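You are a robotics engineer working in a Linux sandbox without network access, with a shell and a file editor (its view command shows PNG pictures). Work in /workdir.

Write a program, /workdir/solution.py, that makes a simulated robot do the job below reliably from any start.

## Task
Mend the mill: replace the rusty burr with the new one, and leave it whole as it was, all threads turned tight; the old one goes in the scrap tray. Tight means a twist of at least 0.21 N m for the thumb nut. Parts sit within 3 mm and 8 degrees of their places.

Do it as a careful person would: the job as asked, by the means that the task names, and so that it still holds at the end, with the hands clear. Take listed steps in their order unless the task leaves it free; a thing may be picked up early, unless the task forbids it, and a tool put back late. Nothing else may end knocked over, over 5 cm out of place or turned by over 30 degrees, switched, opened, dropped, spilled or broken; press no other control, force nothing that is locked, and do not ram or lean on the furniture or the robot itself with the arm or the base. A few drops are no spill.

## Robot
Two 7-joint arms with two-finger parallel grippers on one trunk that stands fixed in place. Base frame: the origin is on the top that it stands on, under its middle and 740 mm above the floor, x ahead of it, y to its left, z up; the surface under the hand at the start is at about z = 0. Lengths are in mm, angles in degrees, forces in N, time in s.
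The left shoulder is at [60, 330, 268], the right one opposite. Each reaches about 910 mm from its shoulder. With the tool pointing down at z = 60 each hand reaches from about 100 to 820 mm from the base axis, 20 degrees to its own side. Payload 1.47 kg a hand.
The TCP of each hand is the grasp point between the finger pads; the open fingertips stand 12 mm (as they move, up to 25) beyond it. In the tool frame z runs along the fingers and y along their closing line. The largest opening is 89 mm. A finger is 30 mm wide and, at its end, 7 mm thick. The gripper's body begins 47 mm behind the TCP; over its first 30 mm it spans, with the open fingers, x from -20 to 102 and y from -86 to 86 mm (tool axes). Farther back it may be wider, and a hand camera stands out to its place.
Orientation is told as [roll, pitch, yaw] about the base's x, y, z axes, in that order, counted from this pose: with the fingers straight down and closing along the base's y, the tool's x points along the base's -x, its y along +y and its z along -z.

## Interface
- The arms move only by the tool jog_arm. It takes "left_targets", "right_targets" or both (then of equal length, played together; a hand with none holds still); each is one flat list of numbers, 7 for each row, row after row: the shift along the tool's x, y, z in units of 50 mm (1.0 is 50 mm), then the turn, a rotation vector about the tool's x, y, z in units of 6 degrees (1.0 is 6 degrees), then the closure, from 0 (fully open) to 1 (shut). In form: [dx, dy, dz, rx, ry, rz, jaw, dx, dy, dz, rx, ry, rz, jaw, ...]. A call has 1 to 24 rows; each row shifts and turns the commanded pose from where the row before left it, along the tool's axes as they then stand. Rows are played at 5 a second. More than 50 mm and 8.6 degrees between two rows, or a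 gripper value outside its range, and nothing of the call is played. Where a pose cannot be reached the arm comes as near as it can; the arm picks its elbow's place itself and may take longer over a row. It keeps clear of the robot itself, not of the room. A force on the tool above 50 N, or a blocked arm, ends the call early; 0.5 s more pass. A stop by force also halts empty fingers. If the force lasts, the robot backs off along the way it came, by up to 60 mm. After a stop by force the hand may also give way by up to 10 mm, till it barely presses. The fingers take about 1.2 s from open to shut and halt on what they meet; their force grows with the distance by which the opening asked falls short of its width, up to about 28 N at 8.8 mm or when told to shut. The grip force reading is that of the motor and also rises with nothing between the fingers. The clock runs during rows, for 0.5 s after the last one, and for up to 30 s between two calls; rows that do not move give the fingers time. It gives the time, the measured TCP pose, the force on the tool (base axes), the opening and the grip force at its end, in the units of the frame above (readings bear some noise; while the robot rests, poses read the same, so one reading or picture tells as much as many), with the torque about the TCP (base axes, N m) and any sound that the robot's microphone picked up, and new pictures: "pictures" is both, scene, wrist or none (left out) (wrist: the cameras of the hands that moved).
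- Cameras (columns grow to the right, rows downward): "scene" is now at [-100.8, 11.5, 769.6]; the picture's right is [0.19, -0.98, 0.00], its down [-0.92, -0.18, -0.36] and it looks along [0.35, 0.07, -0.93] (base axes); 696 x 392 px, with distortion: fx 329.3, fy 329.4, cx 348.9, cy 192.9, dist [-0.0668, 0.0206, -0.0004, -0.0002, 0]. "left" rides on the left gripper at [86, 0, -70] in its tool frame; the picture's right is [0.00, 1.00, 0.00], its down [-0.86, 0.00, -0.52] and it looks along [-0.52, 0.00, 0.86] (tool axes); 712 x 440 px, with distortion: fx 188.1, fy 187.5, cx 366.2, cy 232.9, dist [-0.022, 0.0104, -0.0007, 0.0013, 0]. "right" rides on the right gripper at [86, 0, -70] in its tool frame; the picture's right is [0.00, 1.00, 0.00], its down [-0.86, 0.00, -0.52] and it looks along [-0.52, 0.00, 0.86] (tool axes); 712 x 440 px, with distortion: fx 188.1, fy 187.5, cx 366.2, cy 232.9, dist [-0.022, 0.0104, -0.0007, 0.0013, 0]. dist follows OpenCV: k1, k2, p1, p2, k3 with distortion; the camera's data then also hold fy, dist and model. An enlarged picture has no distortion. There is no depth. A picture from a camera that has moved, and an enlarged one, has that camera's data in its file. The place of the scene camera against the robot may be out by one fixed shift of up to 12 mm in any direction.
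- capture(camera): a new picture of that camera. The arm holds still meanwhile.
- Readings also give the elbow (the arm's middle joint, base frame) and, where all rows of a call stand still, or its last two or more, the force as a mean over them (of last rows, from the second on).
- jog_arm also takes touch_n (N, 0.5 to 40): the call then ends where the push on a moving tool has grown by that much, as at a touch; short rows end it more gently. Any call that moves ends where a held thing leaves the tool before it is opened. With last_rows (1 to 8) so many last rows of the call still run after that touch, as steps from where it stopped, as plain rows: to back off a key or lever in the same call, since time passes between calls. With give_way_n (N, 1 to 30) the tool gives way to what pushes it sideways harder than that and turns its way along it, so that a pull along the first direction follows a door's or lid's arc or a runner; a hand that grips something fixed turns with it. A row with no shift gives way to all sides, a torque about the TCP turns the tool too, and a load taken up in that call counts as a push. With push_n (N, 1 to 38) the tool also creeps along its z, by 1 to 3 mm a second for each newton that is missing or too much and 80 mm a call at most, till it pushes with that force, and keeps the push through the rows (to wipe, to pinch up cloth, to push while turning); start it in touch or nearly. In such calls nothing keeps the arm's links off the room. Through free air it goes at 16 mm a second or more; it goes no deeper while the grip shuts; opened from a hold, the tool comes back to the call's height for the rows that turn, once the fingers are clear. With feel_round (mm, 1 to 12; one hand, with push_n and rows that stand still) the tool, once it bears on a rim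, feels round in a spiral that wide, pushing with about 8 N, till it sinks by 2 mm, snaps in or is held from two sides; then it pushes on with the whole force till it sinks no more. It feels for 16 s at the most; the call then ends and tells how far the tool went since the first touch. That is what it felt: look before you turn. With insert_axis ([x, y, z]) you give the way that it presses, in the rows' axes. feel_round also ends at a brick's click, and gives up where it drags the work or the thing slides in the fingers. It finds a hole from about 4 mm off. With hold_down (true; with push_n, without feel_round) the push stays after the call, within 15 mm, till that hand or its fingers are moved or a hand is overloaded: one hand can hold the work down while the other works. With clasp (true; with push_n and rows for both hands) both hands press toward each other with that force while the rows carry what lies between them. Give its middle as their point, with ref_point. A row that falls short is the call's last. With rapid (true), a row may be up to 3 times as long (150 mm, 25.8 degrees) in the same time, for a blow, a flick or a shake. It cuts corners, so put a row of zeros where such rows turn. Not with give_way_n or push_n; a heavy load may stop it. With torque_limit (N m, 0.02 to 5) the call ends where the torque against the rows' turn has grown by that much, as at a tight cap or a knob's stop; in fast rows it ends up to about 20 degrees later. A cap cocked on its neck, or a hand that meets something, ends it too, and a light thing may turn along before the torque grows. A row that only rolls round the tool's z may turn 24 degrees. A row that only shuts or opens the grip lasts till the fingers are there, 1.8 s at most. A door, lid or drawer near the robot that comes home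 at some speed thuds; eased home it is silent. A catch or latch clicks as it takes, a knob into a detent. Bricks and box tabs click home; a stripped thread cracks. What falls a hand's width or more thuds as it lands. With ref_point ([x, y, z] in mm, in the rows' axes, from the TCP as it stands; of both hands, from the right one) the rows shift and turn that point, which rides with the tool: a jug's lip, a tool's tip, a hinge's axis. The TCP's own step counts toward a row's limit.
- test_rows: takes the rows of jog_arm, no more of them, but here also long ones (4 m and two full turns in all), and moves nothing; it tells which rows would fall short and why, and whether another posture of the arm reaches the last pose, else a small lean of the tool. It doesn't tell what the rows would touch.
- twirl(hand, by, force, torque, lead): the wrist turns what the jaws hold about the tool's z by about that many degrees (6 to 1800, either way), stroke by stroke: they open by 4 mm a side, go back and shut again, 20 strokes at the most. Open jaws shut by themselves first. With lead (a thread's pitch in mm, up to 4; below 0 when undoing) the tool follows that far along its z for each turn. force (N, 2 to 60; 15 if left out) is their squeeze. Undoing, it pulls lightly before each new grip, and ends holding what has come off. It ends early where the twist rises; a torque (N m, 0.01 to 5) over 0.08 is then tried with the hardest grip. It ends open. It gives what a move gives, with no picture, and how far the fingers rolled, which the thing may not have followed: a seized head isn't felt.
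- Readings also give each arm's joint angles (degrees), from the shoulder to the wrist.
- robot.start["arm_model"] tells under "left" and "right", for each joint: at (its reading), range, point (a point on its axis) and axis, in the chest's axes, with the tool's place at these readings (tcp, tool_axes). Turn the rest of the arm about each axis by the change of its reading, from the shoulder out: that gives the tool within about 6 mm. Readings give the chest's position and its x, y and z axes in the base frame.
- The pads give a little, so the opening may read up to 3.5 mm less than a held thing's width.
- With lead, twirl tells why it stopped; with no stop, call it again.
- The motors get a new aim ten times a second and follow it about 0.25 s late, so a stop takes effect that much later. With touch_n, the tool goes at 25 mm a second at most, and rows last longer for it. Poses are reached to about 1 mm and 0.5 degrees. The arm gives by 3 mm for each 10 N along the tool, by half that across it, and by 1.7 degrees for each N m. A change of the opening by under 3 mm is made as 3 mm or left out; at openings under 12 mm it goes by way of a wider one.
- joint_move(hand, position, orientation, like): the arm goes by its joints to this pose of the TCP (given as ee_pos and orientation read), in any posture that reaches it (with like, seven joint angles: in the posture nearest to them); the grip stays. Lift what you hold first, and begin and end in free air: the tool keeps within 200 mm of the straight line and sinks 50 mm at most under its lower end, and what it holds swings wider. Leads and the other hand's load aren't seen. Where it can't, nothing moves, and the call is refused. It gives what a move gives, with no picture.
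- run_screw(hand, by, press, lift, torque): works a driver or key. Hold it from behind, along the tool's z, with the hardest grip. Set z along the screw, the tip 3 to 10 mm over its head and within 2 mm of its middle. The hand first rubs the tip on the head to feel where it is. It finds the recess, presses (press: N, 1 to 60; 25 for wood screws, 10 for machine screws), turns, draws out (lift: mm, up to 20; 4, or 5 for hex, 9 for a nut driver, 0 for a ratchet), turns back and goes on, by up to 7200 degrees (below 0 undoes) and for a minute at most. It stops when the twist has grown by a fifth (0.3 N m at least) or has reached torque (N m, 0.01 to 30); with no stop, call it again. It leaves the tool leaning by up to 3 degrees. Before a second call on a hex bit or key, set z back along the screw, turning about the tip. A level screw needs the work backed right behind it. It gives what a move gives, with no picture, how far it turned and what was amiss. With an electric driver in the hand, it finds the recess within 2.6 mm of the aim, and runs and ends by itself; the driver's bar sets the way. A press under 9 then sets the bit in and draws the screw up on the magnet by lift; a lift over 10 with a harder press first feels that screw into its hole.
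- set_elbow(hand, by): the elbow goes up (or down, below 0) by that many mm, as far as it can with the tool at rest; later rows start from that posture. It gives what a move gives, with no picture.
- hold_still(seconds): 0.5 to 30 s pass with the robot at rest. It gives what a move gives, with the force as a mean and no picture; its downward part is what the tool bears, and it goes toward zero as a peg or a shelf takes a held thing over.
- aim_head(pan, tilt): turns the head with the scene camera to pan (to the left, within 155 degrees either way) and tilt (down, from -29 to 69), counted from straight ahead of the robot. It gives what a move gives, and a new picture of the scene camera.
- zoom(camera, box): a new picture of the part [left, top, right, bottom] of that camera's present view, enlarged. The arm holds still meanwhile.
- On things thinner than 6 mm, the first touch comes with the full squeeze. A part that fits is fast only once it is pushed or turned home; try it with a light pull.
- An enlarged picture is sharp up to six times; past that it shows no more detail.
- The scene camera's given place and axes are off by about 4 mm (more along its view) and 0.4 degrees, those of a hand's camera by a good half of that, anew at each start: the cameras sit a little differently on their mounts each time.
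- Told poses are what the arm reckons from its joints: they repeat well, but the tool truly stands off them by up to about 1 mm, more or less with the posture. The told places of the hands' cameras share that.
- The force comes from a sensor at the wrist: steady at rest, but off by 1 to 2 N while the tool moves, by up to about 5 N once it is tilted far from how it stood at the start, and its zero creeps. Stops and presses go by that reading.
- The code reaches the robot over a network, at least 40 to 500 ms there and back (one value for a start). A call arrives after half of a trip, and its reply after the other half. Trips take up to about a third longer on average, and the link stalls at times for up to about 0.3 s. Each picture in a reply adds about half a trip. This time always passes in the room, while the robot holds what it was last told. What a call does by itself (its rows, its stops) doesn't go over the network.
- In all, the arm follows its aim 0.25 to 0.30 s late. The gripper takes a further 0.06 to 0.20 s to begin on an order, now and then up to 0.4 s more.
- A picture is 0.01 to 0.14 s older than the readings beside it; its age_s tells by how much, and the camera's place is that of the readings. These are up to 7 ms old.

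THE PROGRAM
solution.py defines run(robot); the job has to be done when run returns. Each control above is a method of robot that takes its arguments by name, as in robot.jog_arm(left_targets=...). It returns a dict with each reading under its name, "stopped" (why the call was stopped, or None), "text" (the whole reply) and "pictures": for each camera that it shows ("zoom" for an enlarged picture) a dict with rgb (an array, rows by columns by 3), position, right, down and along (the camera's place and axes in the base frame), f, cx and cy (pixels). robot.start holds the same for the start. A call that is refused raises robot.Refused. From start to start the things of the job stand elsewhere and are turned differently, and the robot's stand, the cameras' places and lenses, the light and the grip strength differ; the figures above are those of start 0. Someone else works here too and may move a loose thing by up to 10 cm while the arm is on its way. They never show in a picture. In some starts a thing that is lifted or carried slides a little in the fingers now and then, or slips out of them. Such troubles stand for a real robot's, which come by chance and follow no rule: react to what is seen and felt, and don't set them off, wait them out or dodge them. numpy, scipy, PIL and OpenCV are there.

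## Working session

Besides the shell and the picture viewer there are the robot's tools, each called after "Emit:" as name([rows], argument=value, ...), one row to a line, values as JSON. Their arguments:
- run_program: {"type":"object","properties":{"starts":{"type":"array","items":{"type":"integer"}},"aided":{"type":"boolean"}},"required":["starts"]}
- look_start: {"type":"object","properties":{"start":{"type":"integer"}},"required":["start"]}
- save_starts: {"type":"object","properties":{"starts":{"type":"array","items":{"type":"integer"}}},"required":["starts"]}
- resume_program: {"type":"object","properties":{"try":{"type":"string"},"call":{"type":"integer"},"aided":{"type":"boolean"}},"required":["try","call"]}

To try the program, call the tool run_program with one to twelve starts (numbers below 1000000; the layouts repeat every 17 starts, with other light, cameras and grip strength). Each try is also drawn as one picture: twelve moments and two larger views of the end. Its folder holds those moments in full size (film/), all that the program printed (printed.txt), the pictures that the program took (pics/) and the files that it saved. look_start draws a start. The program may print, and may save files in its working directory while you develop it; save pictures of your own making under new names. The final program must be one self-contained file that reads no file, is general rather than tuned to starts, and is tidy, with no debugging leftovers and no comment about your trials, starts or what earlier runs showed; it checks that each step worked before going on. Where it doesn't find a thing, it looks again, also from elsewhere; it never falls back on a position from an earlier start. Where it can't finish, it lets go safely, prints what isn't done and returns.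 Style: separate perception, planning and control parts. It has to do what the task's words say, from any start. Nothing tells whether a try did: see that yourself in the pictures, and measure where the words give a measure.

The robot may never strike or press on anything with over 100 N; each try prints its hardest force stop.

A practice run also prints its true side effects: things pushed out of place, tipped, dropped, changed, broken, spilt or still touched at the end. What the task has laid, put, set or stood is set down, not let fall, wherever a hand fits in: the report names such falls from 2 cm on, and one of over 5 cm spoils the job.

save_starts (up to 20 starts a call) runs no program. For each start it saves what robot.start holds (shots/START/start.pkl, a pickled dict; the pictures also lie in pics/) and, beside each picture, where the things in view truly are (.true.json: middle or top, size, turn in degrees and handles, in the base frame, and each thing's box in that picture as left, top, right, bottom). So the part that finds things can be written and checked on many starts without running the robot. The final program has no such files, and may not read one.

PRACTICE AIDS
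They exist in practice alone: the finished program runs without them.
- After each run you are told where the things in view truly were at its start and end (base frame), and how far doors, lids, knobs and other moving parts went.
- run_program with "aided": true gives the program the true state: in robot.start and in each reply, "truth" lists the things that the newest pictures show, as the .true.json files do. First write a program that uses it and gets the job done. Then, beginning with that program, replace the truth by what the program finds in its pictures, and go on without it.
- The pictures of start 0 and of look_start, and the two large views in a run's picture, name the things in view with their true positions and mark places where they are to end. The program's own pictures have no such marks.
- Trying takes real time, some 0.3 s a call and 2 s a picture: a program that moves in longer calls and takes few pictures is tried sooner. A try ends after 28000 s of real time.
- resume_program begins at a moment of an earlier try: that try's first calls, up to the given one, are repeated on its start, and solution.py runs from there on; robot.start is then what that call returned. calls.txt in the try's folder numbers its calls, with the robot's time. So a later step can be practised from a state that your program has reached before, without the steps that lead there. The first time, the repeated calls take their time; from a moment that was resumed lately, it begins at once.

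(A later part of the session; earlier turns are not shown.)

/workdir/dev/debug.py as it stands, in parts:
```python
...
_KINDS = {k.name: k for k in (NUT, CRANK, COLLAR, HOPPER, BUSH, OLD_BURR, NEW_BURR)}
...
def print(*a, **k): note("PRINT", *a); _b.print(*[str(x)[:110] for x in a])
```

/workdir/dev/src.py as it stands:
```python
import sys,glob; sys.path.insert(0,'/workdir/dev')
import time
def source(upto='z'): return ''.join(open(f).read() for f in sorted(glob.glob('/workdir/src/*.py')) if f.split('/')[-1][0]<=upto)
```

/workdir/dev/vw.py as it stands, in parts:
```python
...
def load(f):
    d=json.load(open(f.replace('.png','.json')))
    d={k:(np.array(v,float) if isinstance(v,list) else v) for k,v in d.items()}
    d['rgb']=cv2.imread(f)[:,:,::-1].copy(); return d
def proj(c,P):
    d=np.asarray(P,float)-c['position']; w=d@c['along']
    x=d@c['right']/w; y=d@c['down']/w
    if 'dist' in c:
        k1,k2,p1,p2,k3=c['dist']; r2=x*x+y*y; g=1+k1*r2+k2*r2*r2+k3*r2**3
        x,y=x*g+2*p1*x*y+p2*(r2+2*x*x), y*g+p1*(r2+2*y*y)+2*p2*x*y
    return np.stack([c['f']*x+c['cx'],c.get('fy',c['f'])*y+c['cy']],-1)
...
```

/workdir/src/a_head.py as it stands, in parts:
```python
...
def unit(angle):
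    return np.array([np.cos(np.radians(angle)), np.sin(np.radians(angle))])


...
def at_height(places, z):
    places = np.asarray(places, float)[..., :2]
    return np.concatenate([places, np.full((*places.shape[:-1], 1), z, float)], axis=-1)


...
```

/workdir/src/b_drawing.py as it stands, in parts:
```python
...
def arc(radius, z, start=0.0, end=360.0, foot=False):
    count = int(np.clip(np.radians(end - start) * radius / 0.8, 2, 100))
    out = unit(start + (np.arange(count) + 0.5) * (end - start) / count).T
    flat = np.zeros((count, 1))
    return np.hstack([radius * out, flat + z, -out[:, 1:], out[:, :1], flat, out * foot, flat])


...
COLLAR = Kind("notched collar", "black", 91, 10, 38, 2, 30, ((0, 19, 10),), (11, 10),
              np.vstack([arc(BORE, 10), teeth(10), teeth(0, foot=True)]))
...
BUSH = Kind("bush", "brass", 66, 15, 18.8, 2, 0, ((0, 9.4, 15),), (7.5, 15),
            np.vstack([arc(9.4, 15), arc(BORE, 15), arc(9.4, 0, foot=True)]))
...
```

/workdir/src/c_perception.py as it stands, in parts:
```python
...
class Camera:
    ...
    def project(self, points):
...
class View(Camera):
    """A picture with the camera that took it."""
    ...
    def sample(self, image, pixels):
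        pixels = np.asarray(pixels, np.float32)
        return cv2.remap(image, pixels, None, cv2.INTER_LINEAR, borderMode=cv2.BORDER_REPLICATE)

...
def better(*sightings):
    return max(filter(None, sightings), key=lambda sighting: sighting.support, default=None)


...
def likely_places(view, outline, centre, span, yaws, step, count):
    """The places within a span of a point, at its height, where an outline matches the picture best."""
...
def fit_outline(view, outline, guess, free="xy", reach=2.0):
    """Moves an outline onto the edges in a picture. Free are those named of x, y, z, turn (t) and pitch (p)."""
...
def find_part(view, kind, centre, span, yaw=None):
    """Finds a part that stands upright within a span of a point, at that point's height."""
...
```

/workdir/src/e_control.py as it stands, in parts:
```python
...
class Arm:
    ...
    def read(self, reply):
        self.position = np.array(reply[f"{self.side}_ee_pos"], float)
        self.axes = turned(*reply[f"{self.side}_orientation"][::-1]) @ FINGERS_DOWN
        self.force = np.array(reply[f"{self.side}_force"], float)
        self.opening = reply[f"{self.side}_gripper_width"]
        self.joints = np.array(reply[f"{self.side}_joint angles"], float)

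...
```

View /tmp/a.png

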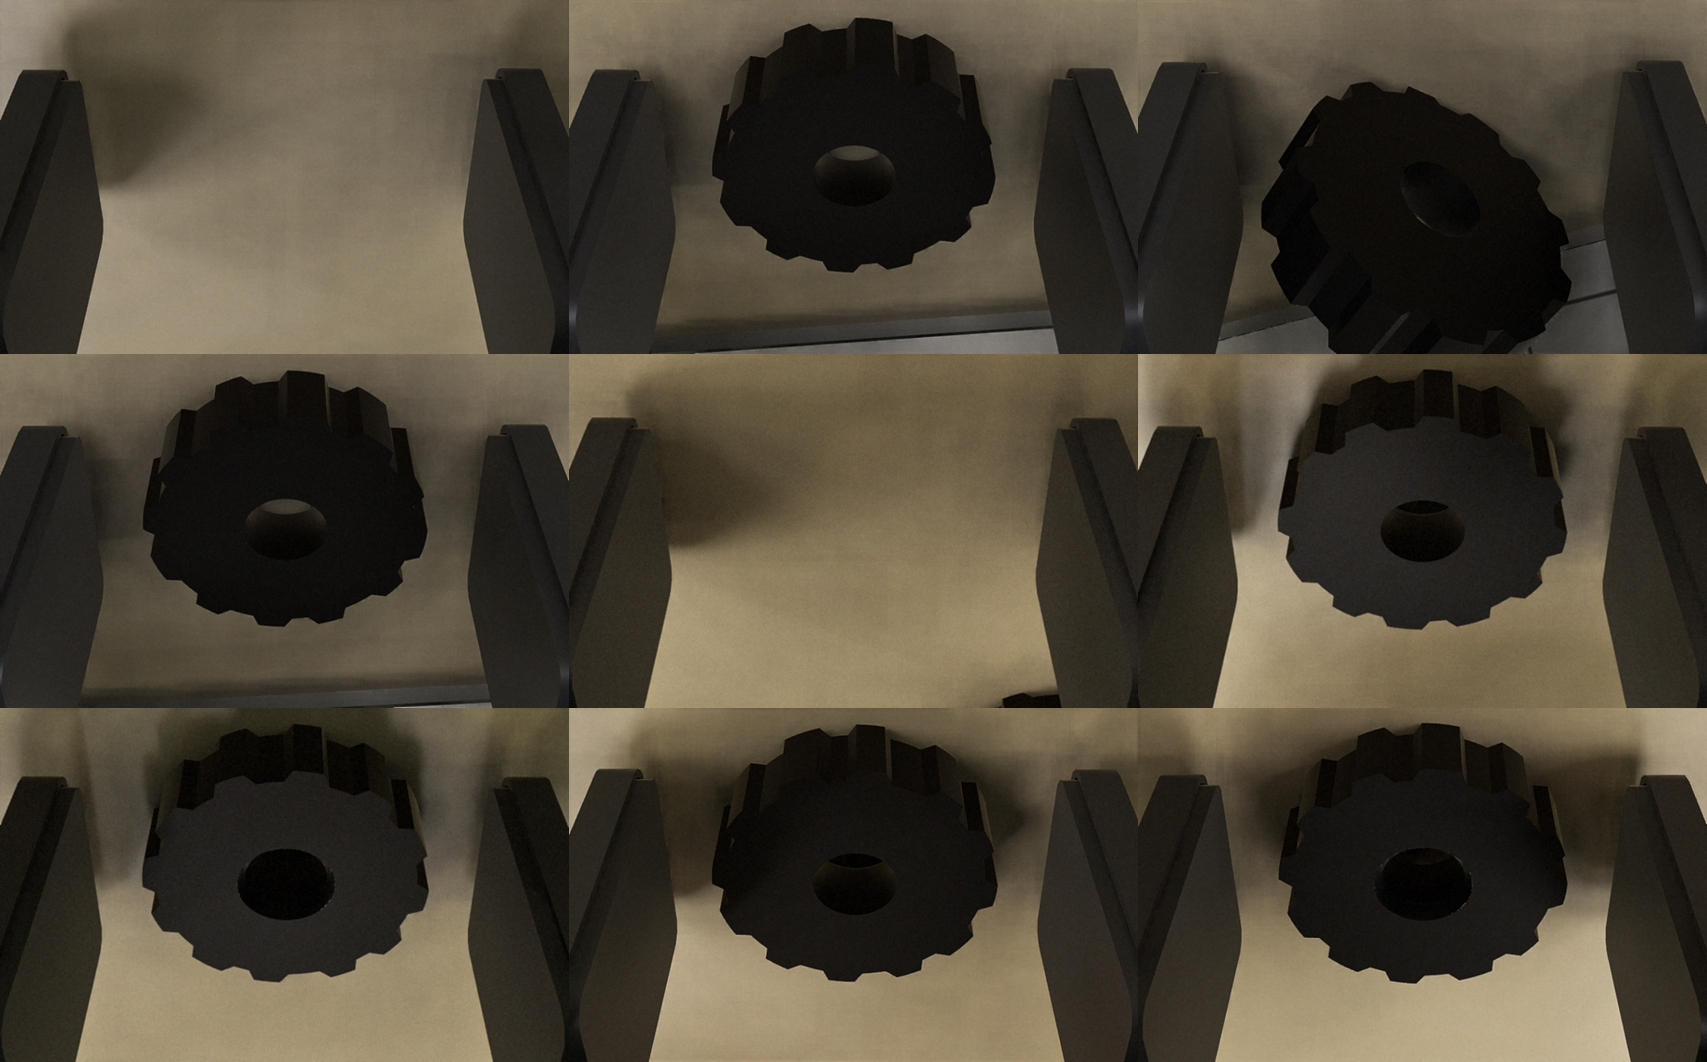

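View /tmp/b.png

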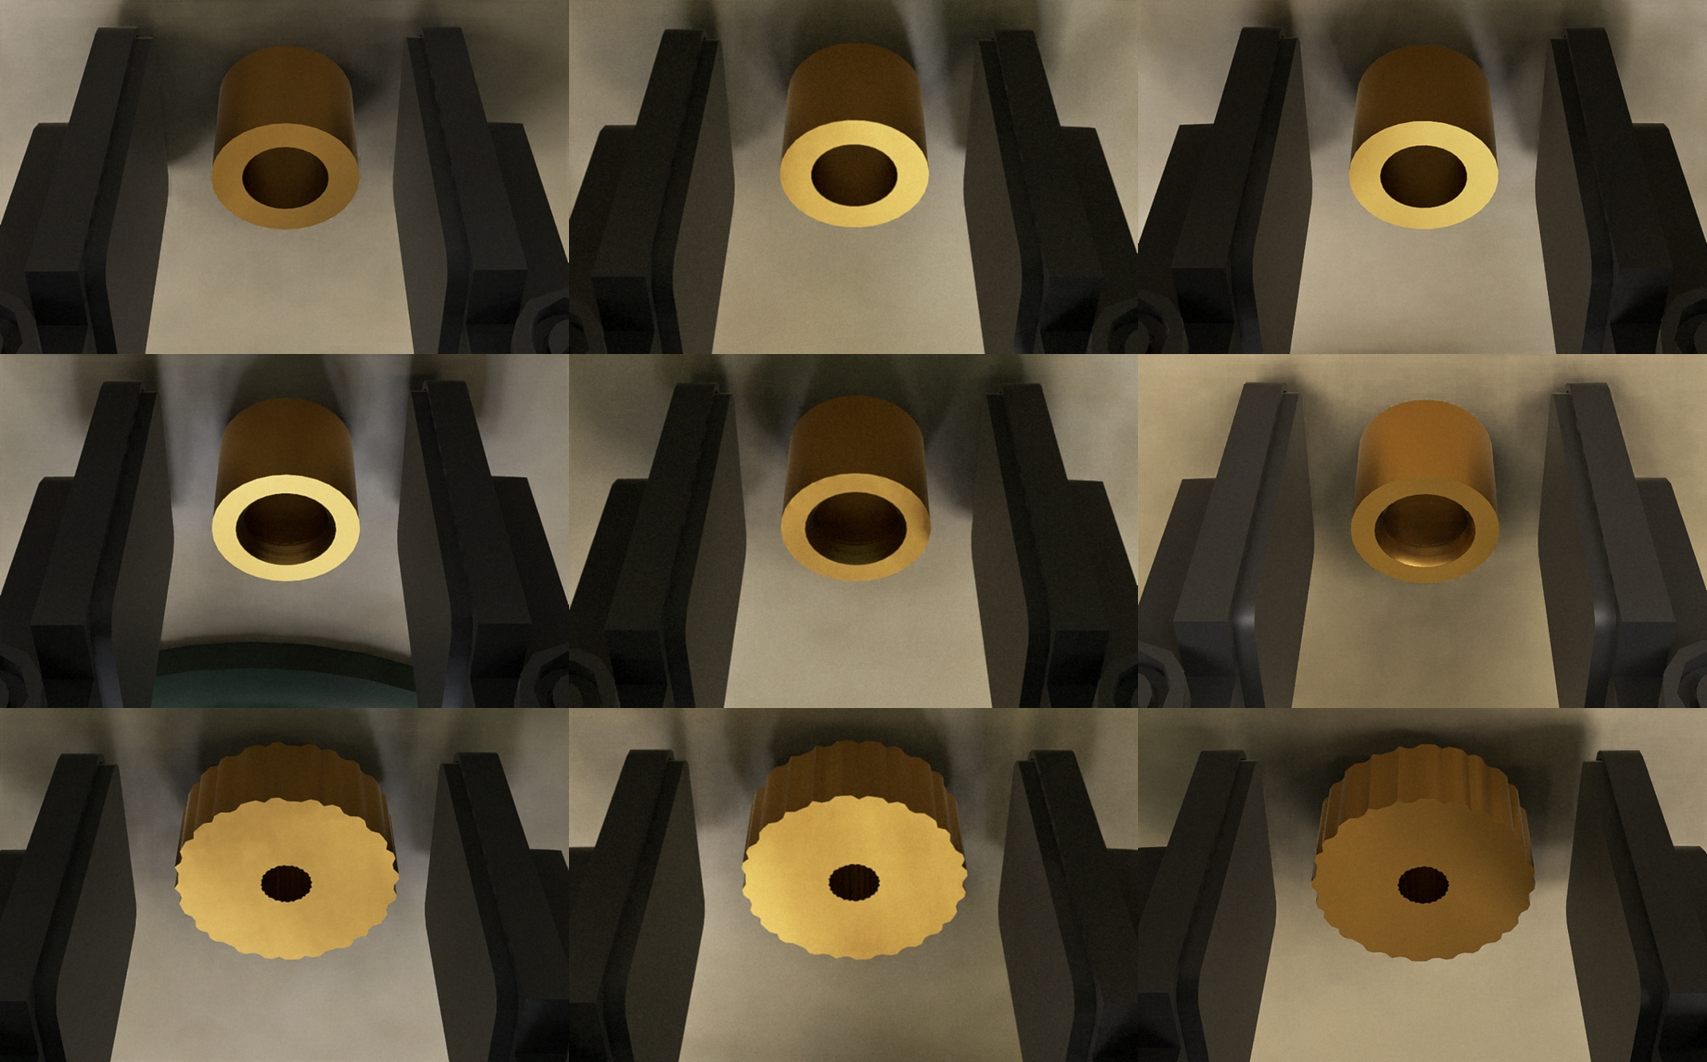

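```bash
cd /workdir; grep -v "twist" runs/036_start0/log.txt | cut -c1-200 | sed -n 20,110p; cat runs/036_start0/printed.txt | tail -30; cat dev/st.py dev/ed.py
```

```text
[283 c176] spot thumb nut ([ 270.48 -274.7     0.  ] [ 0.03 -0.12  0.  ] 0.00 0.82 None)
[293 c182] between thumb nut ([ 0.39  0.26 -0.  ] 31.95 0.87)
[294 c184] CLOSEUP thumb nut [ 270.62 -275.15    0.  ] -31.95
[294 c184] == next: take off the crank
[306 c191] lift crank [-0.18 -0.39 27.1 ] 0.00
[314 c194]   !! (heard: thud)
[316 c195] DROPPED crank [320.12  39.99 135.4 ]
[321 c200] spot crank ([245.32 -29.41   0.  ] [ -74.8  -69.4 -135.4] 346.00 0.56 0)
[329 c204] spot crank ([243.32 -30.81   0.  ] [-2.  -1.4  0. ] 344.00 0.61 0)
[345 c210] lift crank [-40.21 -17.42  27.83] -90.00
[360 c218] set down crank [ 363.34 -406.46   27.83  194.96] True 4.57
[368 c225] spot crank ([ 322.15 -403.25    0.  ] [ 1.  -3.2  0. ] 286.00 0.64 0)
[385 c231] lift crank [-3.46 -1.   29.39] 0.00
[401 c238] leaning [-26.54 290.73 -75.  ] [-55.  -22.1  69.7 155.1 -42.6  69.  139.1] [ 320.2 -459.9  164.3] 23.50
[409 c240] tipped True [-106.8  -37.5  124.7  151.5  -36.2   47.8  150.8] [ 321.6 -460.1   32. ] [-0.5  2.   2.5]
[409 c240] wrist [ 159.58 -149.07  482.11] [ 325.63 -257.8   192.41] [ 349.51 -325.98   92.59]
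[425 c251] spot crank ([ 232.72 -452.79    0.  ] [-84.7   32.46   0.  ] 345.72 0.85 None)
[425 c251] == next: take off the notched collar
[440 c257] lift notched collar [ 0.16 -0.02 26.5 ] -30.00
[451 c264] set down notched collar [319.92  -0.14  26.5  231.76] True 0.20
[452 c265] == next: flip
[456 c270] spot notched collar ([320.8    0.44   0.  ] [-0.41  0.41  0.  ] 22.41 0.64 None)
[465 c276] between notched collar None
[466 c278] CLOSEUP notched collar [320.8    0.44   0.  ] -97.59
[477 c284] PRINT Setback: the fingers did not meet the notched collar
[487 c293] spot notched collar ([375.35 -53.19   0.  ] [ 54.54 -53.63   0.  ] 21.81 0.73 None)
[493 c297] spot notched collar ([374.69 -54.47   0.  ] [-0.66 -1.28  0.  ] 21.87 0.69 None)
[502 c303] between notched collar ([-0.33  0.63  0.  ] 149.99 0.82)
[504 c305] CLOSEUP notched collar [375.1 -53.9   0. ] -128.14
[515 c311] lift notched collar [ 6.74 -0.36 28.32] 0.00
[532 c318] leaning [ 40.16 418.83 -95.  ] [ 31.2  27.4  41.1 114.8 -60.4 103.8 152.4] [380.5 -59.8 163.3] 38.00
[540 c320] tipped True [ 35.5  47.1  34.8 111.1 -68.2  99.2 165.3] [381.3 -60.2  24.3] [-2.4  2.5  3.7]
[540 c320] wrist [ 241.1  -164.04  435.79] [253.64  88.55 192.15] [303.16  51.63  85.54]
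[554 c329] spot notched collar ([401.76 -69.46   0.  ] [ 3.8 14.   0. ] 124.00 0.75 0)
[557 c333] spot notched collar ([402.16 -70.26   0.  ] [ 0.4 -0.8  0. ] 126.00 0.76 0)
[567 c337] PRINT Setback: the fingers touched something over the notched collar
[577 c344] spot notched collar ([403.16 -69.26   0.  ] [1. 1. 0.] 126.00 0.76 0)
[587 c348] PRINT Setback: the fingers touched something over the notched collar
[597 c355] spot notched collar ([404.16 -67.66   0.  ] [1.  1.6 0. ] 126.00 0.76 0)
[608 c359] PRINT Setback: the fingers touched something over the notched collar
[617 c366] spot notched collar ([403.96 -67.86   0.  ] [-0.2 -0.2  0. ] 128.00 0.75 0)
[628 c370] PRINT Setback: the fingers touched something over the notched collar
[637 c377] spot notched collar ([404.36 -67.46   0.  ] [0.4 0.4 0. ] 126.00 0.76 0)
[648 c381] PRINT Setback: the fingers touched something over the notched collar
[658 c388] spot notched collar ([404.76 -67.66   0.  ] [ 0.4 -0.2  0. ] 126.00 0.77 0)
[668 c392] PRINT Setback: the fingers touched something over the notched collar
[678 c399] spot notched collar ([404.56 -67.26   0.  ] [-0.2  0.4  0. ] 126.00 0.78 0)
[688 c403] PRINT Setback: the fingers touched something over the notched collar
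[698 c410] spot notched collar ([404.36 -67.46   0.  ] [-0.2 -0.2  0. ] 126.00 0.77 0)
[708 c414] PRINT Setback: the fingers touched something over the notched collar
[716 c419] spot notched collar None
[716 c419] PRINT Setback: the notched collar is not where it was
[728 c427] PRINT Setback: the fingers touched something over the notched collar
[741 c437] between notched collar None
[742 c439] CLOSEUP notched collar [404.36 -67.46   0.  ] 126.00
[754 c445] lift notched collar [ 6.73 -0.31 28.32] 0.00
[778 c454] leaning [ 40.16 418.83 -95.  ] [-48.7 -54.4 105.7 120.6 -10.2  68.4 112.9] [380.1 -59.5 163.2] 36.50
[786 c456] tipped True [-66.6 -57.3 129.4 117.  -15.   60.7 130.7] [381.1 -60.6  23.8] [-2.2  2.   4.3]
[786 c456] wrist [ -8.01 -71.19 398.09] [215.85  73.68 169.58] [302.12  50.78  84.64]
[800 c466] spot notched collar ([385.19 -68.36   0.  ] [-12.66  15.44   0.  ] 22.98 0.65 None)
[809 c471] spot notched collar ([385.19 -69.47   0.  ] [ 0.   -1.11  0.  ] 23.15 0.70 None)
[818 c477] between notched collar ([-0.18  0.74  0.  ] -90.13 0.78)
[820 c479] CLOSEUP notched collar [385.46 -68.75   0.  ] 113.02
[820 c479] == next: take off the hopper
[833 c486] lift hopper [ 0.41 -0.29 62.6 ] 0.00
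[849 c493] set down hopper [ 339.56 -360.25   62.6   173.91] True 0.00
[850 c494] == next: take off the bush
[863 c501] lift bush [ 0.67 -0.26 28.  ] -30.00
[875 c508] set down bush [299.82  -0.7   28.   233.97] True -0.10
[876 c509] == next: flip
[880 c514] spot bush ([299.9    0.42   0.  ] [0.32 0.12 0.  ] 0.00 0.94 None)
[889 c520] between bush ([-0.19  0.24  0.  ] 96.00 1.00)
[890 c522] CLOSEUP bush [299.99   0.12   0.  ] -96.00
[901 c528] lift bush [-0.57  0.48 29.03] 0.00
[911 c534] leaning [ 36.16 322.16  75.  ] [-96.5 103.2  84.9 150.9 -42.8  64.8 -66.5] [ 319.8 -140.   163.9] 17.50
[920 c536]   STOP stopped in row 16 (right hand): the arm was blocked (forearm on something outside); the commanded pose is now the measured one
[920 c536] PRINT Setback: stopped in row 16 (right hand): the arm was blocked (forearm on something outside); the commanded pose is now the measured one
[929 c542] leaning [ 36.16 322.16  75.  ] [-96.2 100.2  85.1 151.2 -40.5  62.7 -68.5] [ 320.4 -139.5  164. ] 17.50
[937 c544] tipped False [-94.7 101.1  62.4 144.9 -54.1  57.1 -82. ] [ 321.8 -139.4   24.2] [ 2.2 -2.   2.7]
[937 c544] wrist [  83.09 -615.8   187.68] [ 333.95 -381.14  114.68] [ 370.64 -267.17   85.59]
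[950 c554] spot bush ([ 316.65 -122.94    0.  ] [ 3.8 -8.2  0. ] 114.00 0.88 0)
[952 c558] spot bush ([ 316.45 -123.14    0.  ] [-0.2 -0.2  0. ] 112.00 0.91 0)
[964 c564] lift bush [ 0.36  0.12 27.6 ] -90.00
[974 c571] set down bush [299.69  -0.22  27.6  233.97] True -0.10
[981 c578] spot bush ([300.14  -0.04   0.  ] [-0.2  0.4  0. ] 142.00 0.90 0)
[994 c583] lift bush [-1.88  0.33 30.35] 0.00
[1004 c589] leaning [ 36.16 322.16  75.  ] [   0.1   -2.9   -2.2  148.5   57.9   82.5 -148.3] [ 320.3 -140.1  165.7] 17.50
[1012 c591] tipped True [   0.5   24.9   -0.1  143.4   65.    70.7 -168.4] [ 319.9 -140.    24. ] [ 2.8 -0.9  1. ]
[1012 c591] wrist [ 230.86 -328.69  511.55] [ 376.28 -327.82  191.91] [ 369.37 -267.76   84.54]
[1025 c601] spot bush ([ 313.38 -121.88    0.  ] [ 2.94 -7.16  0.  ] 0.00 0.59 None)
[1029 c605] spot bush ([ 313.91 -121.97    0.  ] [ 0.54 -0.08  0.  ] 0.00 0.64 None)
Setback: the fingers did not meet the notched collar
Setback: the fingers touched something over the notched collar
Setback: the fingers touched something over the notched collar
Setback: the fingers touched something over the notched collar
Setback: the fingers touched something over the notched collar
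Setback: the fingers touched something over the notched collar
Setback: the fingers touched something over the notched collar
Setback: the fingers touched something over the notched collar
Setback: the fingers touched something over the notched collar
Setback: the notched collar is not where it was
Setback: the fingers touched something over the notched collar
Setback: stopped in row 16 (right hand): the arm was blocked (forearm on something outside); the commanded pose is now 
The mill is mended.
from src import *
import pickle
exec(source('f')+open('/workdir/dev/debug.py').read().split('import builtins')[0])
def state(f): return _dec(pickle.load(open(f,'rb')))
class Ed:
    def __init__(s,p): s.p='/workdir/src/'+p; s.s=open(s.p).read()
    def r(s,a,b):
        assert s.s.count(a)==1,(s.s.count(a),a[:80]); s.s=s.s.replace(a,b); return s
    def between(s,a,b,new):
        i=s.s.index(a); j=s.s.index(b,i+1); s.s=s.s[:i]+new+s.s[j:]; return s
    def w(s): open(s.p,'w').write(s.s)
```

View /workdir/runs/036_start0/film.png

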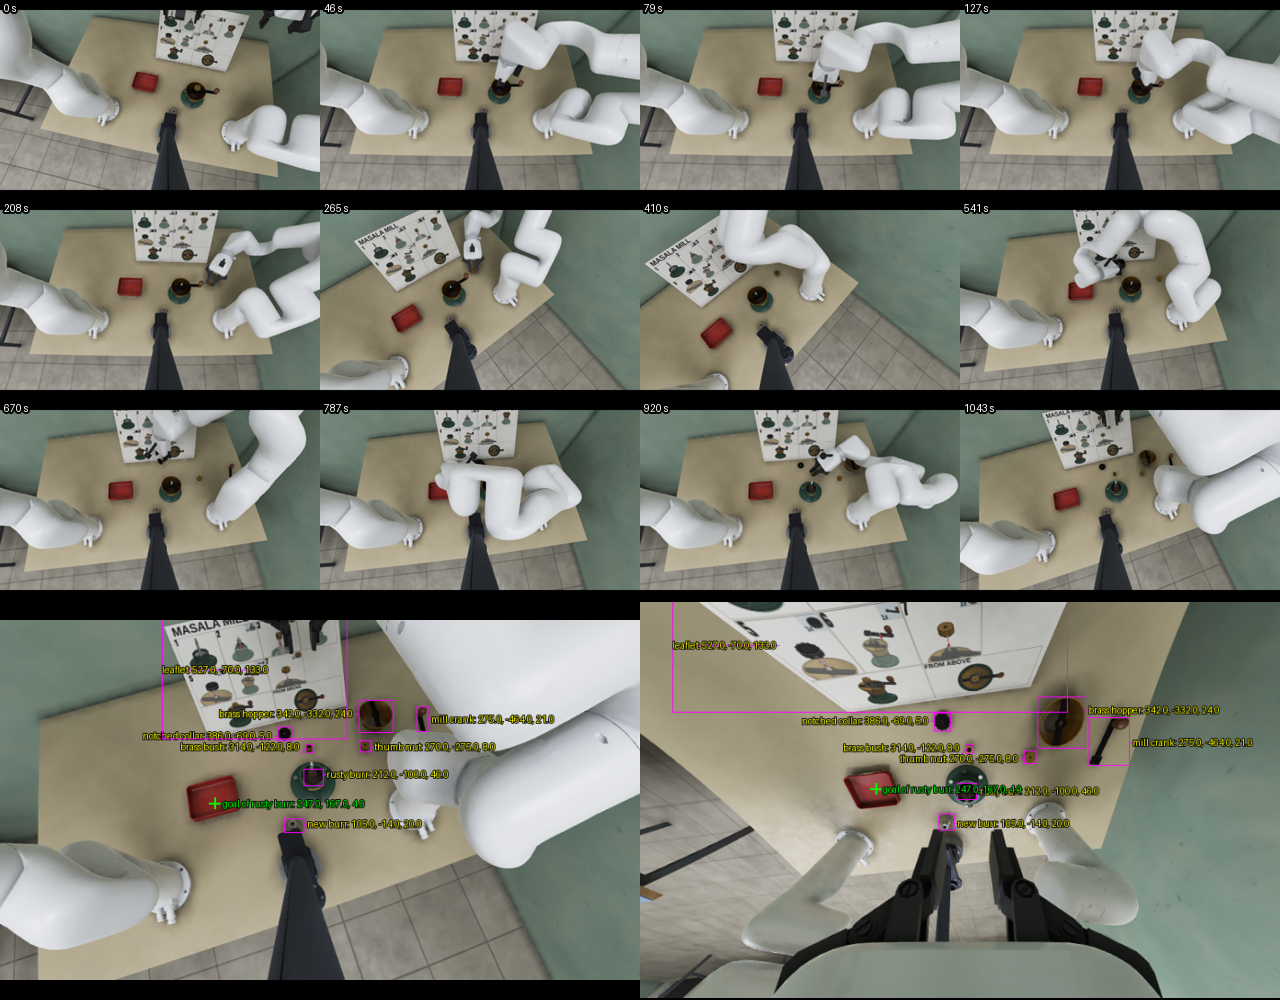

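```bash
cd /workdir/dev; cat src.py; cat t13.py; cat > t14.py <<'E'
from src import *
from vw import load
import glob, json, pickle, os, sys
from multiprocessing import Pool
def one(f):
    p=load(f); v=View(p)
    out=[]
    for kind in (COLLAR,BUSH):
        z=kind.top/2
        ray=v.axes.T@np.array([*((v.size/2-v.centre)/v.focal),1])
        c=v.eye+ray*(z-v.eye[2])/ray[2]
        s=find_part(v,kind,at_height(c,0),6)
        if s: out.append((f,kind.name,s.foot,s.yaw,s.support))
    return out
fs=[]
for f in sorted(glob.glob('../runs/0[23]*/pics/*_zoom.json')):
    j=json.load(open(f))
    if 90<j['position'][2]<106 and 600<j['f']<720: fs.append(f.replace('.json','.png'))
print(len(fs))
with Pool(8) as P: R=sum(P.map(one,fs),[])
pickle.dump(R,open('between.pkl','wb')); print(len(R), Counter(r[1] for r in R))
E
nproc; time python3 t14.py
```

```text
import sys,glob; sys.path.insert(0,'/workdir/dev')
import time
def source(upto='z'): return ''.join(open(f).read() for f in sorted(glob.glob('/workdir/src/*.py')) if f.split('/')[-1][0]<=upto)
exec(open('st.py').read())
for f in sorted(glob.glob('/workdir/runs/035*/state_*.pkl'))+sorted(glob.glob('/workdir/runs/034*/state_*.pkl')):
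    st=state(f); b=st['bench']
    if st['left'] not in (0,3,5) or NUT not in b.parts: continue
    r=st['arms'][st['worker']].reach; out=[]
    for k in (CRANK,BUSH):
        p=b.parts[k]; old=p.place; p.place='hand'; p.lie=LIES[k][0]; p.grip_turn=0; p.grip_width=24; p.grip_offset=np.array([-9,0,27.])
        t=time.time(); s=leaning_stances(b,r,p,np.array([*b.mill.foot,0])); out.append((len(s),s and s[0].round(),s and r.polar(s[0]).round(),round(time.time()-t,1))); p.place=old; p.lie=None
    print(f[-26:],out)
2
106multiprocessing.pool.RemoteTraceback: 
"""
Traceback (most recent call last):
  File "/workdir/dev/t14.py", line 6, in one
    p=load(f); v=View(p)
                 ^^^^
NameError: name 'View' is not defined
"""

The above exception was the direct cause of the following exception:

Traceback (most recent call last):
  File "/workdir/dev/t14.py", line 20, in <module>
    with Pool(8) as P: R=sum(P.map(one,fs),[])
                             ~~~~~^^^^^^^^
NameError: name 'View' is not defined

real	0m0.777s
user	0m0.470s
sys	0m0.098s
```

```bash
cd /workdir/dev; sed -i "s/^from src import \*/exec(open('st.py').read())/; s/Pool(8)/Pool(2)/" t14.py; time python3 t14.py; cat > t15.py <<'E'
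exec(open('st.py').read())
from vw import load
R=pickle.load(open('between.pkl','rb'))
rs=np.arange(4.4,7.7,0.2)
for f,name,foot,yaw,sup in sorted(R,key=lambda r:r[1]):
    kind=_KINDS[name]; v=View(load(f))
    pts=np.array([at_height(foot[:2]+r*unit(np.arange(0,360,4)).T,foot[2]+kind.top) for r in rs])
    g=np.log(v.sample(v.rgb,v.project(pts)).sum(-1)+10)
    g=ndimage.gaussian_filter1d(g,2,axis=1,mode='wrap')
    d=np.abs(g[2:]-g[:-2]).mean(1)
    print(f[8:],name[:6],f'{sup:.2f}',f'{rs[1+np.argmax(d)]:.1f}',(100*d).round().astype(int))
E
python3 t15.py
```

```text
106
58 Counter({'bush': 31, 'notched collar': 27})
024_start0/pics/233_zoom.png bush 1.00 5.4 [  9  11  20  92 109  40   5   2   0   0   0   0   0   0   0]
024_start0/pics/235_zoom.png bush 0.86 5.4 [ 11  12  15  83 105  40   4   3   1   1   1   1   1   1   1]
025_start2/pics/238_zoom.png bush 0.99 5.4 [  6   9  14  56 148 127  45  11   2   1   0   0   0   1   1]
025_start2/pics/241_zoom.png bush 0.89 5.4 [  9  10  12  56 149 127  41  10   4   3   2   2   2   3   2]
025_start4/pics/274_zoom.png bush 1.00 5.4 [  7   9  16  56 144  86   6   5   1   1   1   0   1   1   1]
025_start4/pics/276_zoom.png bush 0.87 5.4 [  9  12  16  49 132  81   6   5   1   2   2   1   1   1   1]
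025_start6/pics/237_zoom.png bush 0.99 5.2 [  9  18  92 129  88  38   9   1   1   1   0   0   0   0   1]
025_start6/pics/239_zoom.png bush 0.87 5.2 [  9  12  74 117  87  38   9   4   4   4   4   3   3   3   3]
028_start3/pics/295_zoom.png bush 1.00 5.4 [  9   8  14  31 164 152  22   7   1   1   1   1   1   1   1]
028_start3/pics/297_zoom.png bush 0.85 5.6 [  7   7  16  20 133 133  18   8   2   1   2   1   2   1   1]
028_start4/pics/247_zoom.png bush 0.73 5.6 [ 8 10 35 74 88 91 73 37 12  2  1  1  1  1  1]
028_start4/pics/249_zoom.png bush 0.75 5.6 [ 7  9 21 54 80 93 74 36 10  2  2  1  1  1  1]
028_start5/pics/237_zoom.png bush 0.98 5.2 [ 12  34 106 147 115  47   6   2   0   0   0   0   0   0   0]
028_start5/pics/239_zoom.png bush 0.81 5.2 [ 11  34  96 133 110  46   7   3   2   2   2   2   2   2   2]
028_start7/pics/237_zoom.png bush 0.95 5.4 [ 8 11  6 59 98 46  3  2  1  1  1  1  1  1  1]
028_start7/pics/240_zoom.png bush 0.91 5.4 [10 10  7 53 89 43  3  2  2  2  3  1  1  1  2]
033_start10/pics/283_zoom.png bush 0.99 5.6 [  8  10  13  53 161 166  57   8   3   0   0   0   0   0   0]
033_start10/pics/287_zoom.png bush 0.92 5.6 [  9   8  11  50 158 169  55   8   4   1   2   1   2   2   2]
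033_start11/pics/314_zoom.png bush 1.00 5.4 [  9  12  15  89 182 124  31   4   2   0   0   0   0   0   0]
033_start11/pics/317_zoom.png bush 0.89 5.4 [  8   9  14  73 173 126  33   5   2   1   1   1   1   1   1]
033_start12/pics/275_zoom.png bush 0.71 5.6 [  9  11  41  80  99 106  77  35  10   2   1   1   0   1   0]
033_start12/pics/279_zoom.png bush 0.58 5.6 [  7  12  22  66 110 119  74  29   8   2   3   2   2   2   2]
033_start13/pics/290_zoom.png bush 1.00 5.6 [  6   8  11  45 124 133  55  12   2   1   1   1   1   1   1]
033_start13/pics/293_zoom.png bush 0.90 5.6 [  6   7  11  30 101 122  56  13   3   2   1   1   1   1   1]
033_start14/pics/297_zoom.png bush 1.00 5.4 [  9  11  30 131 139  46   2   3   1   1   1   1   1   1   1]
033_start14/pics/301_zoom.png bush 0.83 5.4 [  9  10  13  97 122  46   2   3   1   2   1   1   1   1   1]
036_start0/pics/573_zoom.png bush 1.00 5.4 [  8   8  15  34 135 119  26   4   2   1   1   1   1   1   1]
036_start0/pics/666_zoom.png bush 0.56 6.4 [ 10  13  11   7  11  14  38  80 101 101  83  44  12   1   1]
036_start4/pics/433_zoom.png bush 0.73 5.6 [10 12 33 71 92 93 75 39 13  2  1  1  1  1  1]
036_start8/pics/418_zoom.png bush 1.00 5.4 [  6   8  17  90 197 110  12   5   1   0   1   1   1   1   0]
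036_start8/pics/484_zoom.png bush 0.76 6.4 [ 7  8  7  8  9 10 13 16 55 84 35  5  1  1  1]
024_start0/pics/276_zoom.png notche 0.59 5.4 [ 5  6  9 29 54 45 12  2  1  1  1  1  1  1  1]
024_start0/pics/278_zoom.png notche 0.56 5.4 [ 6  6  7 26 63 50 10  2  1  1  1  1  1  1  1]
025_start2/pics/282_zoom.png notche 0.85 5.6 [  7   5  10  22 107 110  32   3   2   1   1   1   1   1   1]
025_start2/pics/284_zoom.png notche 0.87 5.6 [  6   6  10  20 101 110  33   3   2   2   1   1   1   1   1]
025_start6/pics/280_zoom.png notche 0.74 5.2 [ 9 17 46 74 66 36 12  2  1  1  1  1  1  1  1]
025_start6/pics/282_zoom.png notche 0.75 5.2 [10 21 49 69 59 34 11  2  2  1  1  1  1  1  2]
028_start3/pics/354_zoom.png notche 0.84 5.6 [  7   7  14  17 114 116  14   5   2   2   2   2   2   2   1]
028_start3/pics/356_zoom.png notche 0.85 5.4 [  8   6  16  14 121 118  14   5   1   2   1   1   1   1   1]
028_start4/pics/296_zoom.png notche 0.68 5.6 [14 12 12 19 34 41 38 20  7  5  5  5  5  5  3]
028_start4/pics/298_zoom.png notche 0.68 5.8 [12 12 10 20 27 28 39 27 11  5  5  5  6  6  5]
028_start7/pics/341_zoom.png notche 0.64 5.4 [10 12 18 73 87 36  4  3  2  3  2  3  2  3  2]
028_start7/pics/343_zoom.png notche 0.63 5.2 [11 12 38 64 64 36  9  3  2  2  3  4  2  3  3]
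033_start10/pics/332_zoom.png notche 0.84 5.6 [ 9 11 10 21 52 98 53  6  4  2  2  2  1  2  2]
033_start10/pics/336_zoom.png notche 0.83 5.6 [ 8  7 10 18 47 95 51  7  5  2  1  2  2  2  3]
033_start11/pics/365_zoom.png notche 0.81 5.4 [  7   6  11  42 111  79  12   3   0   1   1   1   1   1   1]
033_start11/pics/368_zoom.png notche 0.83 5.4 [  6   6  11  43 113  79  11   4   1   1   1   1   1   1   1]
033_start12/pics/330_zoom.png notche 0.64 5.8 [14 12 14 35 42 42 50 33 12  4  3  4  3  3  4]
033_start12/pics/333_zoom.png notche 0.71 5.6 [12 10 12 22 54 89 55 12  3  3  4  3  4  4  2]
033_start13/pics/343_zoom.png notche 0.87 5.6 [ 8  9  9 23 35 45 38 13  4  5  3  3  2  2  3]
033_start13/pics/346_zoom.png notche 0.87 5.6 [13 13 12 28 35 46 38 15  5  5  3  3  3  4  2]
033_start14/pics/346_zoom.png notche 0.64 5.2 [ 9 17 49 57 53 36 13  2  1  1  1  1  1  1  1]
033_start14/pics/349_zoom.png notche 0.63 5.4 [10 13 41 63 63 40 12  2  2  2  1  1  2  2  2]
036_start0/pics/346_zoom.png notche 0.82 5.6 [ 6  7  7 11 28 65 33  7  3  2  3  3  4  3  3]
036_start0/pics/528_zoom.png notche 0.81 5.6 [10  6  8 11 32 68 35  5  4  2  2  2  2  2  2]
036_start4/pics/296_zoom.png notche 0.59 5.8 [12  8 32 45 38 30 55 49 20  4  3  2  3  3  2]
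036_start8/pics/302_zoom.png notche 0.83 5.4 [ 8  9 14 37 86 63  9  5  3  2  1  2  2  3  3]
036_start8/pics/368_zoom.png notche 0.71 6.4 [10 14 16 16 14 16 23 26 75 97 36  8  3  2  2]
real	0m7.677s
user	0m13.850s
sys	0m0.479s
```

```bash
cd /workdir/dev; cat > t15.py <<'E'
exec(open('st.py').read())
from vw import load
R=pickle.load(open('between.pkl','rb'))
def fitat(f,kind):
    v=View(load(f)); z=kind.top/2
    ray=v.axes.T@np.array([*((v.size/2-v.centre)/v.focal),1]); c=at_height(v.eye+ray*(z-v.eye[2])/ray[2],0)
    g=likely_places(v,kind.outline,c,6,np.arange(0,kind.period or 1,5),0.7,6)
    s=better(*(fit_outline(v,kind.outline,x,"xyt" if kind.period else "xy") for x in g)); return (f,kind.name,s.foot,s.yaw,s.support)
R+= [fitat('../runs/036_start4/pics/387_zoom.png',COLLAR),fitat('../runs/036_start4/pics/517_zoom.png',BUSH),fitat('../runs/036_start4/pics/390_zoom.png',COLLAR)]
for f,name,foot,yaw,sup in sorted(R,key=lambda r:r[1]):
    kind=_KINDS[name]; v=View(load(f)); out=[]
    for r in (5.5,6.45):
        s=likely_places(v,arc(r,kind.top),foot,2,[0],0.2,1); out.append(s[0].support if s else 0)
    print(f[8:],name[:6],f'{sup:.2f}',np.array(out), '<<<' if out[1]>out[0] else '')
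E
python3 t15.py
```

```text
024_start0/pics/233_zoom.png bush 1.00 [0.99 0.32] 
024_start0/pics/235_zoom.png bush 0.86 [0.99 0.36] 
025_start2/pics/238_zoom.png bush 0.99 [0.99 0.38] 
025_start2/pics/241_zoom.png bush 0.89 [0.99 0.49] 
025_start4/pics/274_zoom.png bush 1.00 [0.99 0.34] 
025_start4/pics/276_zoom.png bush 0.87 [0.99 0.37] 
025_start6/pics/237_zoom.png bush 0.99 [0.99 0.34] 
025_start6/pics/239_zoom.png bush 0.87 [0.98 0.43] 
028_start3/pics/295_zoom.png bush 1.00 [0.99 0.41] 
028_start3/pics/297_zoom.png bush 0.85 [0.98 0.37] 
028_start4/pics/247_zoom.png bush 0.73 [0.99 0.39] 
028_start4/pics/249_zoom.png bush 0.75 [0.99 0.37] 
028_start5/pics/237_zoom.png bush 0.98 [0.99 0.35] 
028_start5/pics/239_zoom.png bush 0.81 [0.98 0.41] 
028_start7/pics/237_zoom.png bush 0.95 [0.98 0.35] 
028_start7/pics/240_zoom.png bush 0.91 [0.96 0.37] 
033_start10/pics/283_zoom.png bush 0.99 [0.99 0.35] 
033_start10/pics/287_zoom.png bush 0.92 [0.99 0.44] 
033_start11/pics/314_zoom.png bush 1.00 [0.99 0.35] 
033_start11/pics/317_zoom.png bush 0.89 [0.99 0.4 ] 
033_start12/pics/275_zoom.png bush 0.71 [0.99 0.38] 
033_start12/pics/279_zoom.png bush 0.58 [0.99 0.47] 
033_start13/pics/290_zoom.png bush 1.00 [0.99 0.38] 
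033_start13/pics/293_zoom.png bush 0.90 [0.99 0.37] 
033_start14/pics/297_zoom.png bush 1.00 [0.99 0.35] 
033_start14/pics/301_zoom.png bush 0.83 [0.99 0.36] 
036_start0/pics/573_zoom.png bush 1.00 [0.99 0.37] 
036_start0/pics/666_zoom.png bush 0.56 [0.7  0.99] <<<
036_start4/pics/433_zoom.png bush 0.73 [0.99 0.39] 
036_start8/pics/418_zoom.png bush 1.00 [0.99 0.34] 
036_start8/pics/484_zoom.png bush 0.76 [0.61 0.93] <<<
036_start4/pics/517_zoom.png bush 0.52 [0.63 0.99] <<<
024_start0/pics/276_zoom.png notche 0.59 [0.89 0.28] 
024_start0/pics/278_zoom.png notche 0.56 [0.89 0.29] 
025_start2/pics/282_zoom.png notche 0.85 [0.97 0.34] 
025_start2/pics/284_zoom.png notche 0.87 [0.96 0.36] 
025_start6/pics/280_zoom.png notche 0.74 [0.95 0.33] 
025_start6/pics/282_zoom.png notche 0.75 [0.94 0.35] 
028_start3/pics/354_zoom.png notche 0.84 [0.95 0.36] 
028_start3/pics/356_zoom.png notche 0.85 [0.96 0.31] 
028_start4/pics/296_zoom.png notche 0.68 [0.66 0.34] 
028_start4/pics/298_zoom.png notche 0.68 [0.58 0.42] 
028_start7/pics/341_zoom.png notche 0.64 [0.85 0.34] 
028_start7/pics/343_zoom.png notche 0.63 [0.86 0.34] 
033_start10/pics/332_zoom.png notche 0.84 [0.9  0.35] 
033_start10/pics/336_zoom.png notche 0.83 [0.83 0.35] 
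033_start11/pics/365_zoom.png notche 0.81 [0.91 0.33] 
033_start11/pics/368_zoom.png notche 0.83 [0.9  0.32] 
033_start12/pics/330_zoom.png notche 0.64 [0.8  0.42] 
033_start12/pics/333_zoom.png notche 0.71 [0.78 0.39] 
033_start13/pics/343_zoom.png notche 0.87 [0.67 0.29] 
033_start13/pics/346_zoom.png notche 0.87 [0.66 0.29] 
033_start14/pics/346_zoom.png notche 0.64 [0.87 0.31] 
033_start14/pics/349_zoom.png notche 0.63 [0.86 0.33] 
036_start0/pics/346_zoom.png notche 0.82 [0.67 0.33] 
036_start0/pics/528_zoom.png notche 0.81 [0.74 0.33] 
036_start4/pics/296_zoom.png notche 0.59 [0.89 0.4 ] 
036_start8/pics/302_zoom.png notche 0.83 [0.82 0.31] 
036_start8/pics/368_zoom.png notche 0.71 [0.5  0.82] <<<
036_start4/pics/387_zoom.png notche 0.52 [0.55 0.83] <<<
036_start4/pics/390_zoom.png notche 0.57 [0.49 0.9 ] <<<
```

```bash
cd /workdir; for k in "notched collar" bush "thumb nut" hopper crank "new burr" "rusty burr"; do echo "$k"; for w in spot between; do cat runs/02[4-9]*/log.txt runs/03[0-3]*/log.txt runs/036*/log.txt 2>/dev/null | grep "$w $k" | python3 -c "
import sys,re
v=[]
for l in sys.stdin:
    if l.strip().endswith('$k None'): v.append(0); continue
    m=re.findall(r'(\d\.\d\d)(?: (None|\d))?\)\s*$',l)
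    if m and m[0][1] in ('','None'): v.append(float(m[0][0]))
print('  $w',sorted(v))"; done; done; ls runs
```

```text
notched collar
  spot [0, 0.57, 0.59, 0.6, 0.6, 0.62, 0.62, 0.62, 0.63, 0.63, 0.64, 0.64, 0.65, 0.66, 0.67, 0.69, 0.7, 0.7, 0.73, 0.73]
  between [0, 0, 0, 0.71, 0.71, 0.78, 0.8, 0.82, 0.82, 0.83, 0.83, 0.83, 0.84, 0.84, 0.84, 0.85, 0.85, 0.85, 0.86, 0.87, 0.88]
bush
  spot [0.58, 0.58, 0.59, 0.59, 0.64, 0.67, 0.81, 0.87, 0.89, 0.89, 0.91, 0.94, 0.95, 0.95, 0.99]
  between [0.71, 0.71, 0.74, 0.85, 0.87, 0.89, 0.91, 0.98, 0.98, 0.99, 0.99, 0.99, 0.99, 1.0, 1.0, 1.0, 1.0, 1.0]
thumb nut
  spot [0.59, 0.66, 0.74, 0.74, 0.74, 0.75, 0.78, 0.81, 0.82, 0.82, 0.84]
  between [0.6, 0.66, 0.7, 0.72, 0.72, 0.74, 0.74, 0.79, 0.81, 0.86, 0.87, 0.87, 0.94]
hopper
  spot [0.78, 0.79, 0.8, 0.81, 0.82, 0.82]
  between [0.76, 0.77, 0.77, 0.78, 0.8, 0.8, 0.8, 0.81, 0.81, 0.82, 0.82, 0.84]
crank
  spot [0, 0, 0, 0, 0, 0, 0, 0, 0, 0, 0, 0, 0, 0, 0, 0, 0, 0, 0, 0, 0, 0, 0, 0, 0, 0, 0, 0, 0, 0, 0, 0, 0, 0, 0, 0, 0, 0, 0, 0, 0, 0, 0, 0, 0, 0, 0, 0, 0, 0, 0, 0, 0, 0, 0, 0, 0, 0, 0.58, 0.59, 0.6, 0.61, 0.61, 0.61, 0.62, 0.64, 0.64, 0.84, 0.85, 0.85, 0.88, 0.89, 0.9, 0.92]
  between [0.63, 0.65, 0.81, 0.82, 0.86, 0.86, 0.86, 0.87, 0.88, 0.93]
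new burr
  spot [0.74, 0.84, 0.84, 0.88, 0.97, 1.0, 1.0, 1.0]
  between [0, 0.92, 0.92, 0.92, 0.93, 0.95, 0.96, 0.97, 0.98, 0.99, 1.0, 1.0, 1.0]
rusty burr
  spot [0.74, 0.88, 0.88, 0.91, 0.99]
  between []
002_start0
003_start0
004_start0
005_start0
006_start0
007_start0
008_start0
009_start0
010_start0
011_start0
012_start0
013_start0
014_start0
015_start0
016_start0
017_start1
017_start10
017_start2
017_start9
018_start1
018_start9
019_start0
020_start0
020_start1
020_start10
020_start11
020_start13
020_start16
020_start3
020_start5
021_start0
022_start0
023_start0
024_start0
025_start1
025_start2
025_start3
025_start4
025_start5
025_start6
025_start7
025_start8
026_start5
028_start3
028_start4
028_start5
028_start7
029_start7
030_start7
031_start7
032_start5
033_start10
033_start11
033_start12
033_start13
033_start14
033_start9
034_start0
034_start12
034_start2
034_start4
034_start6
034_start7
035_start0
035_start12
035_start2
036_start0
036_start4
036_start8
```

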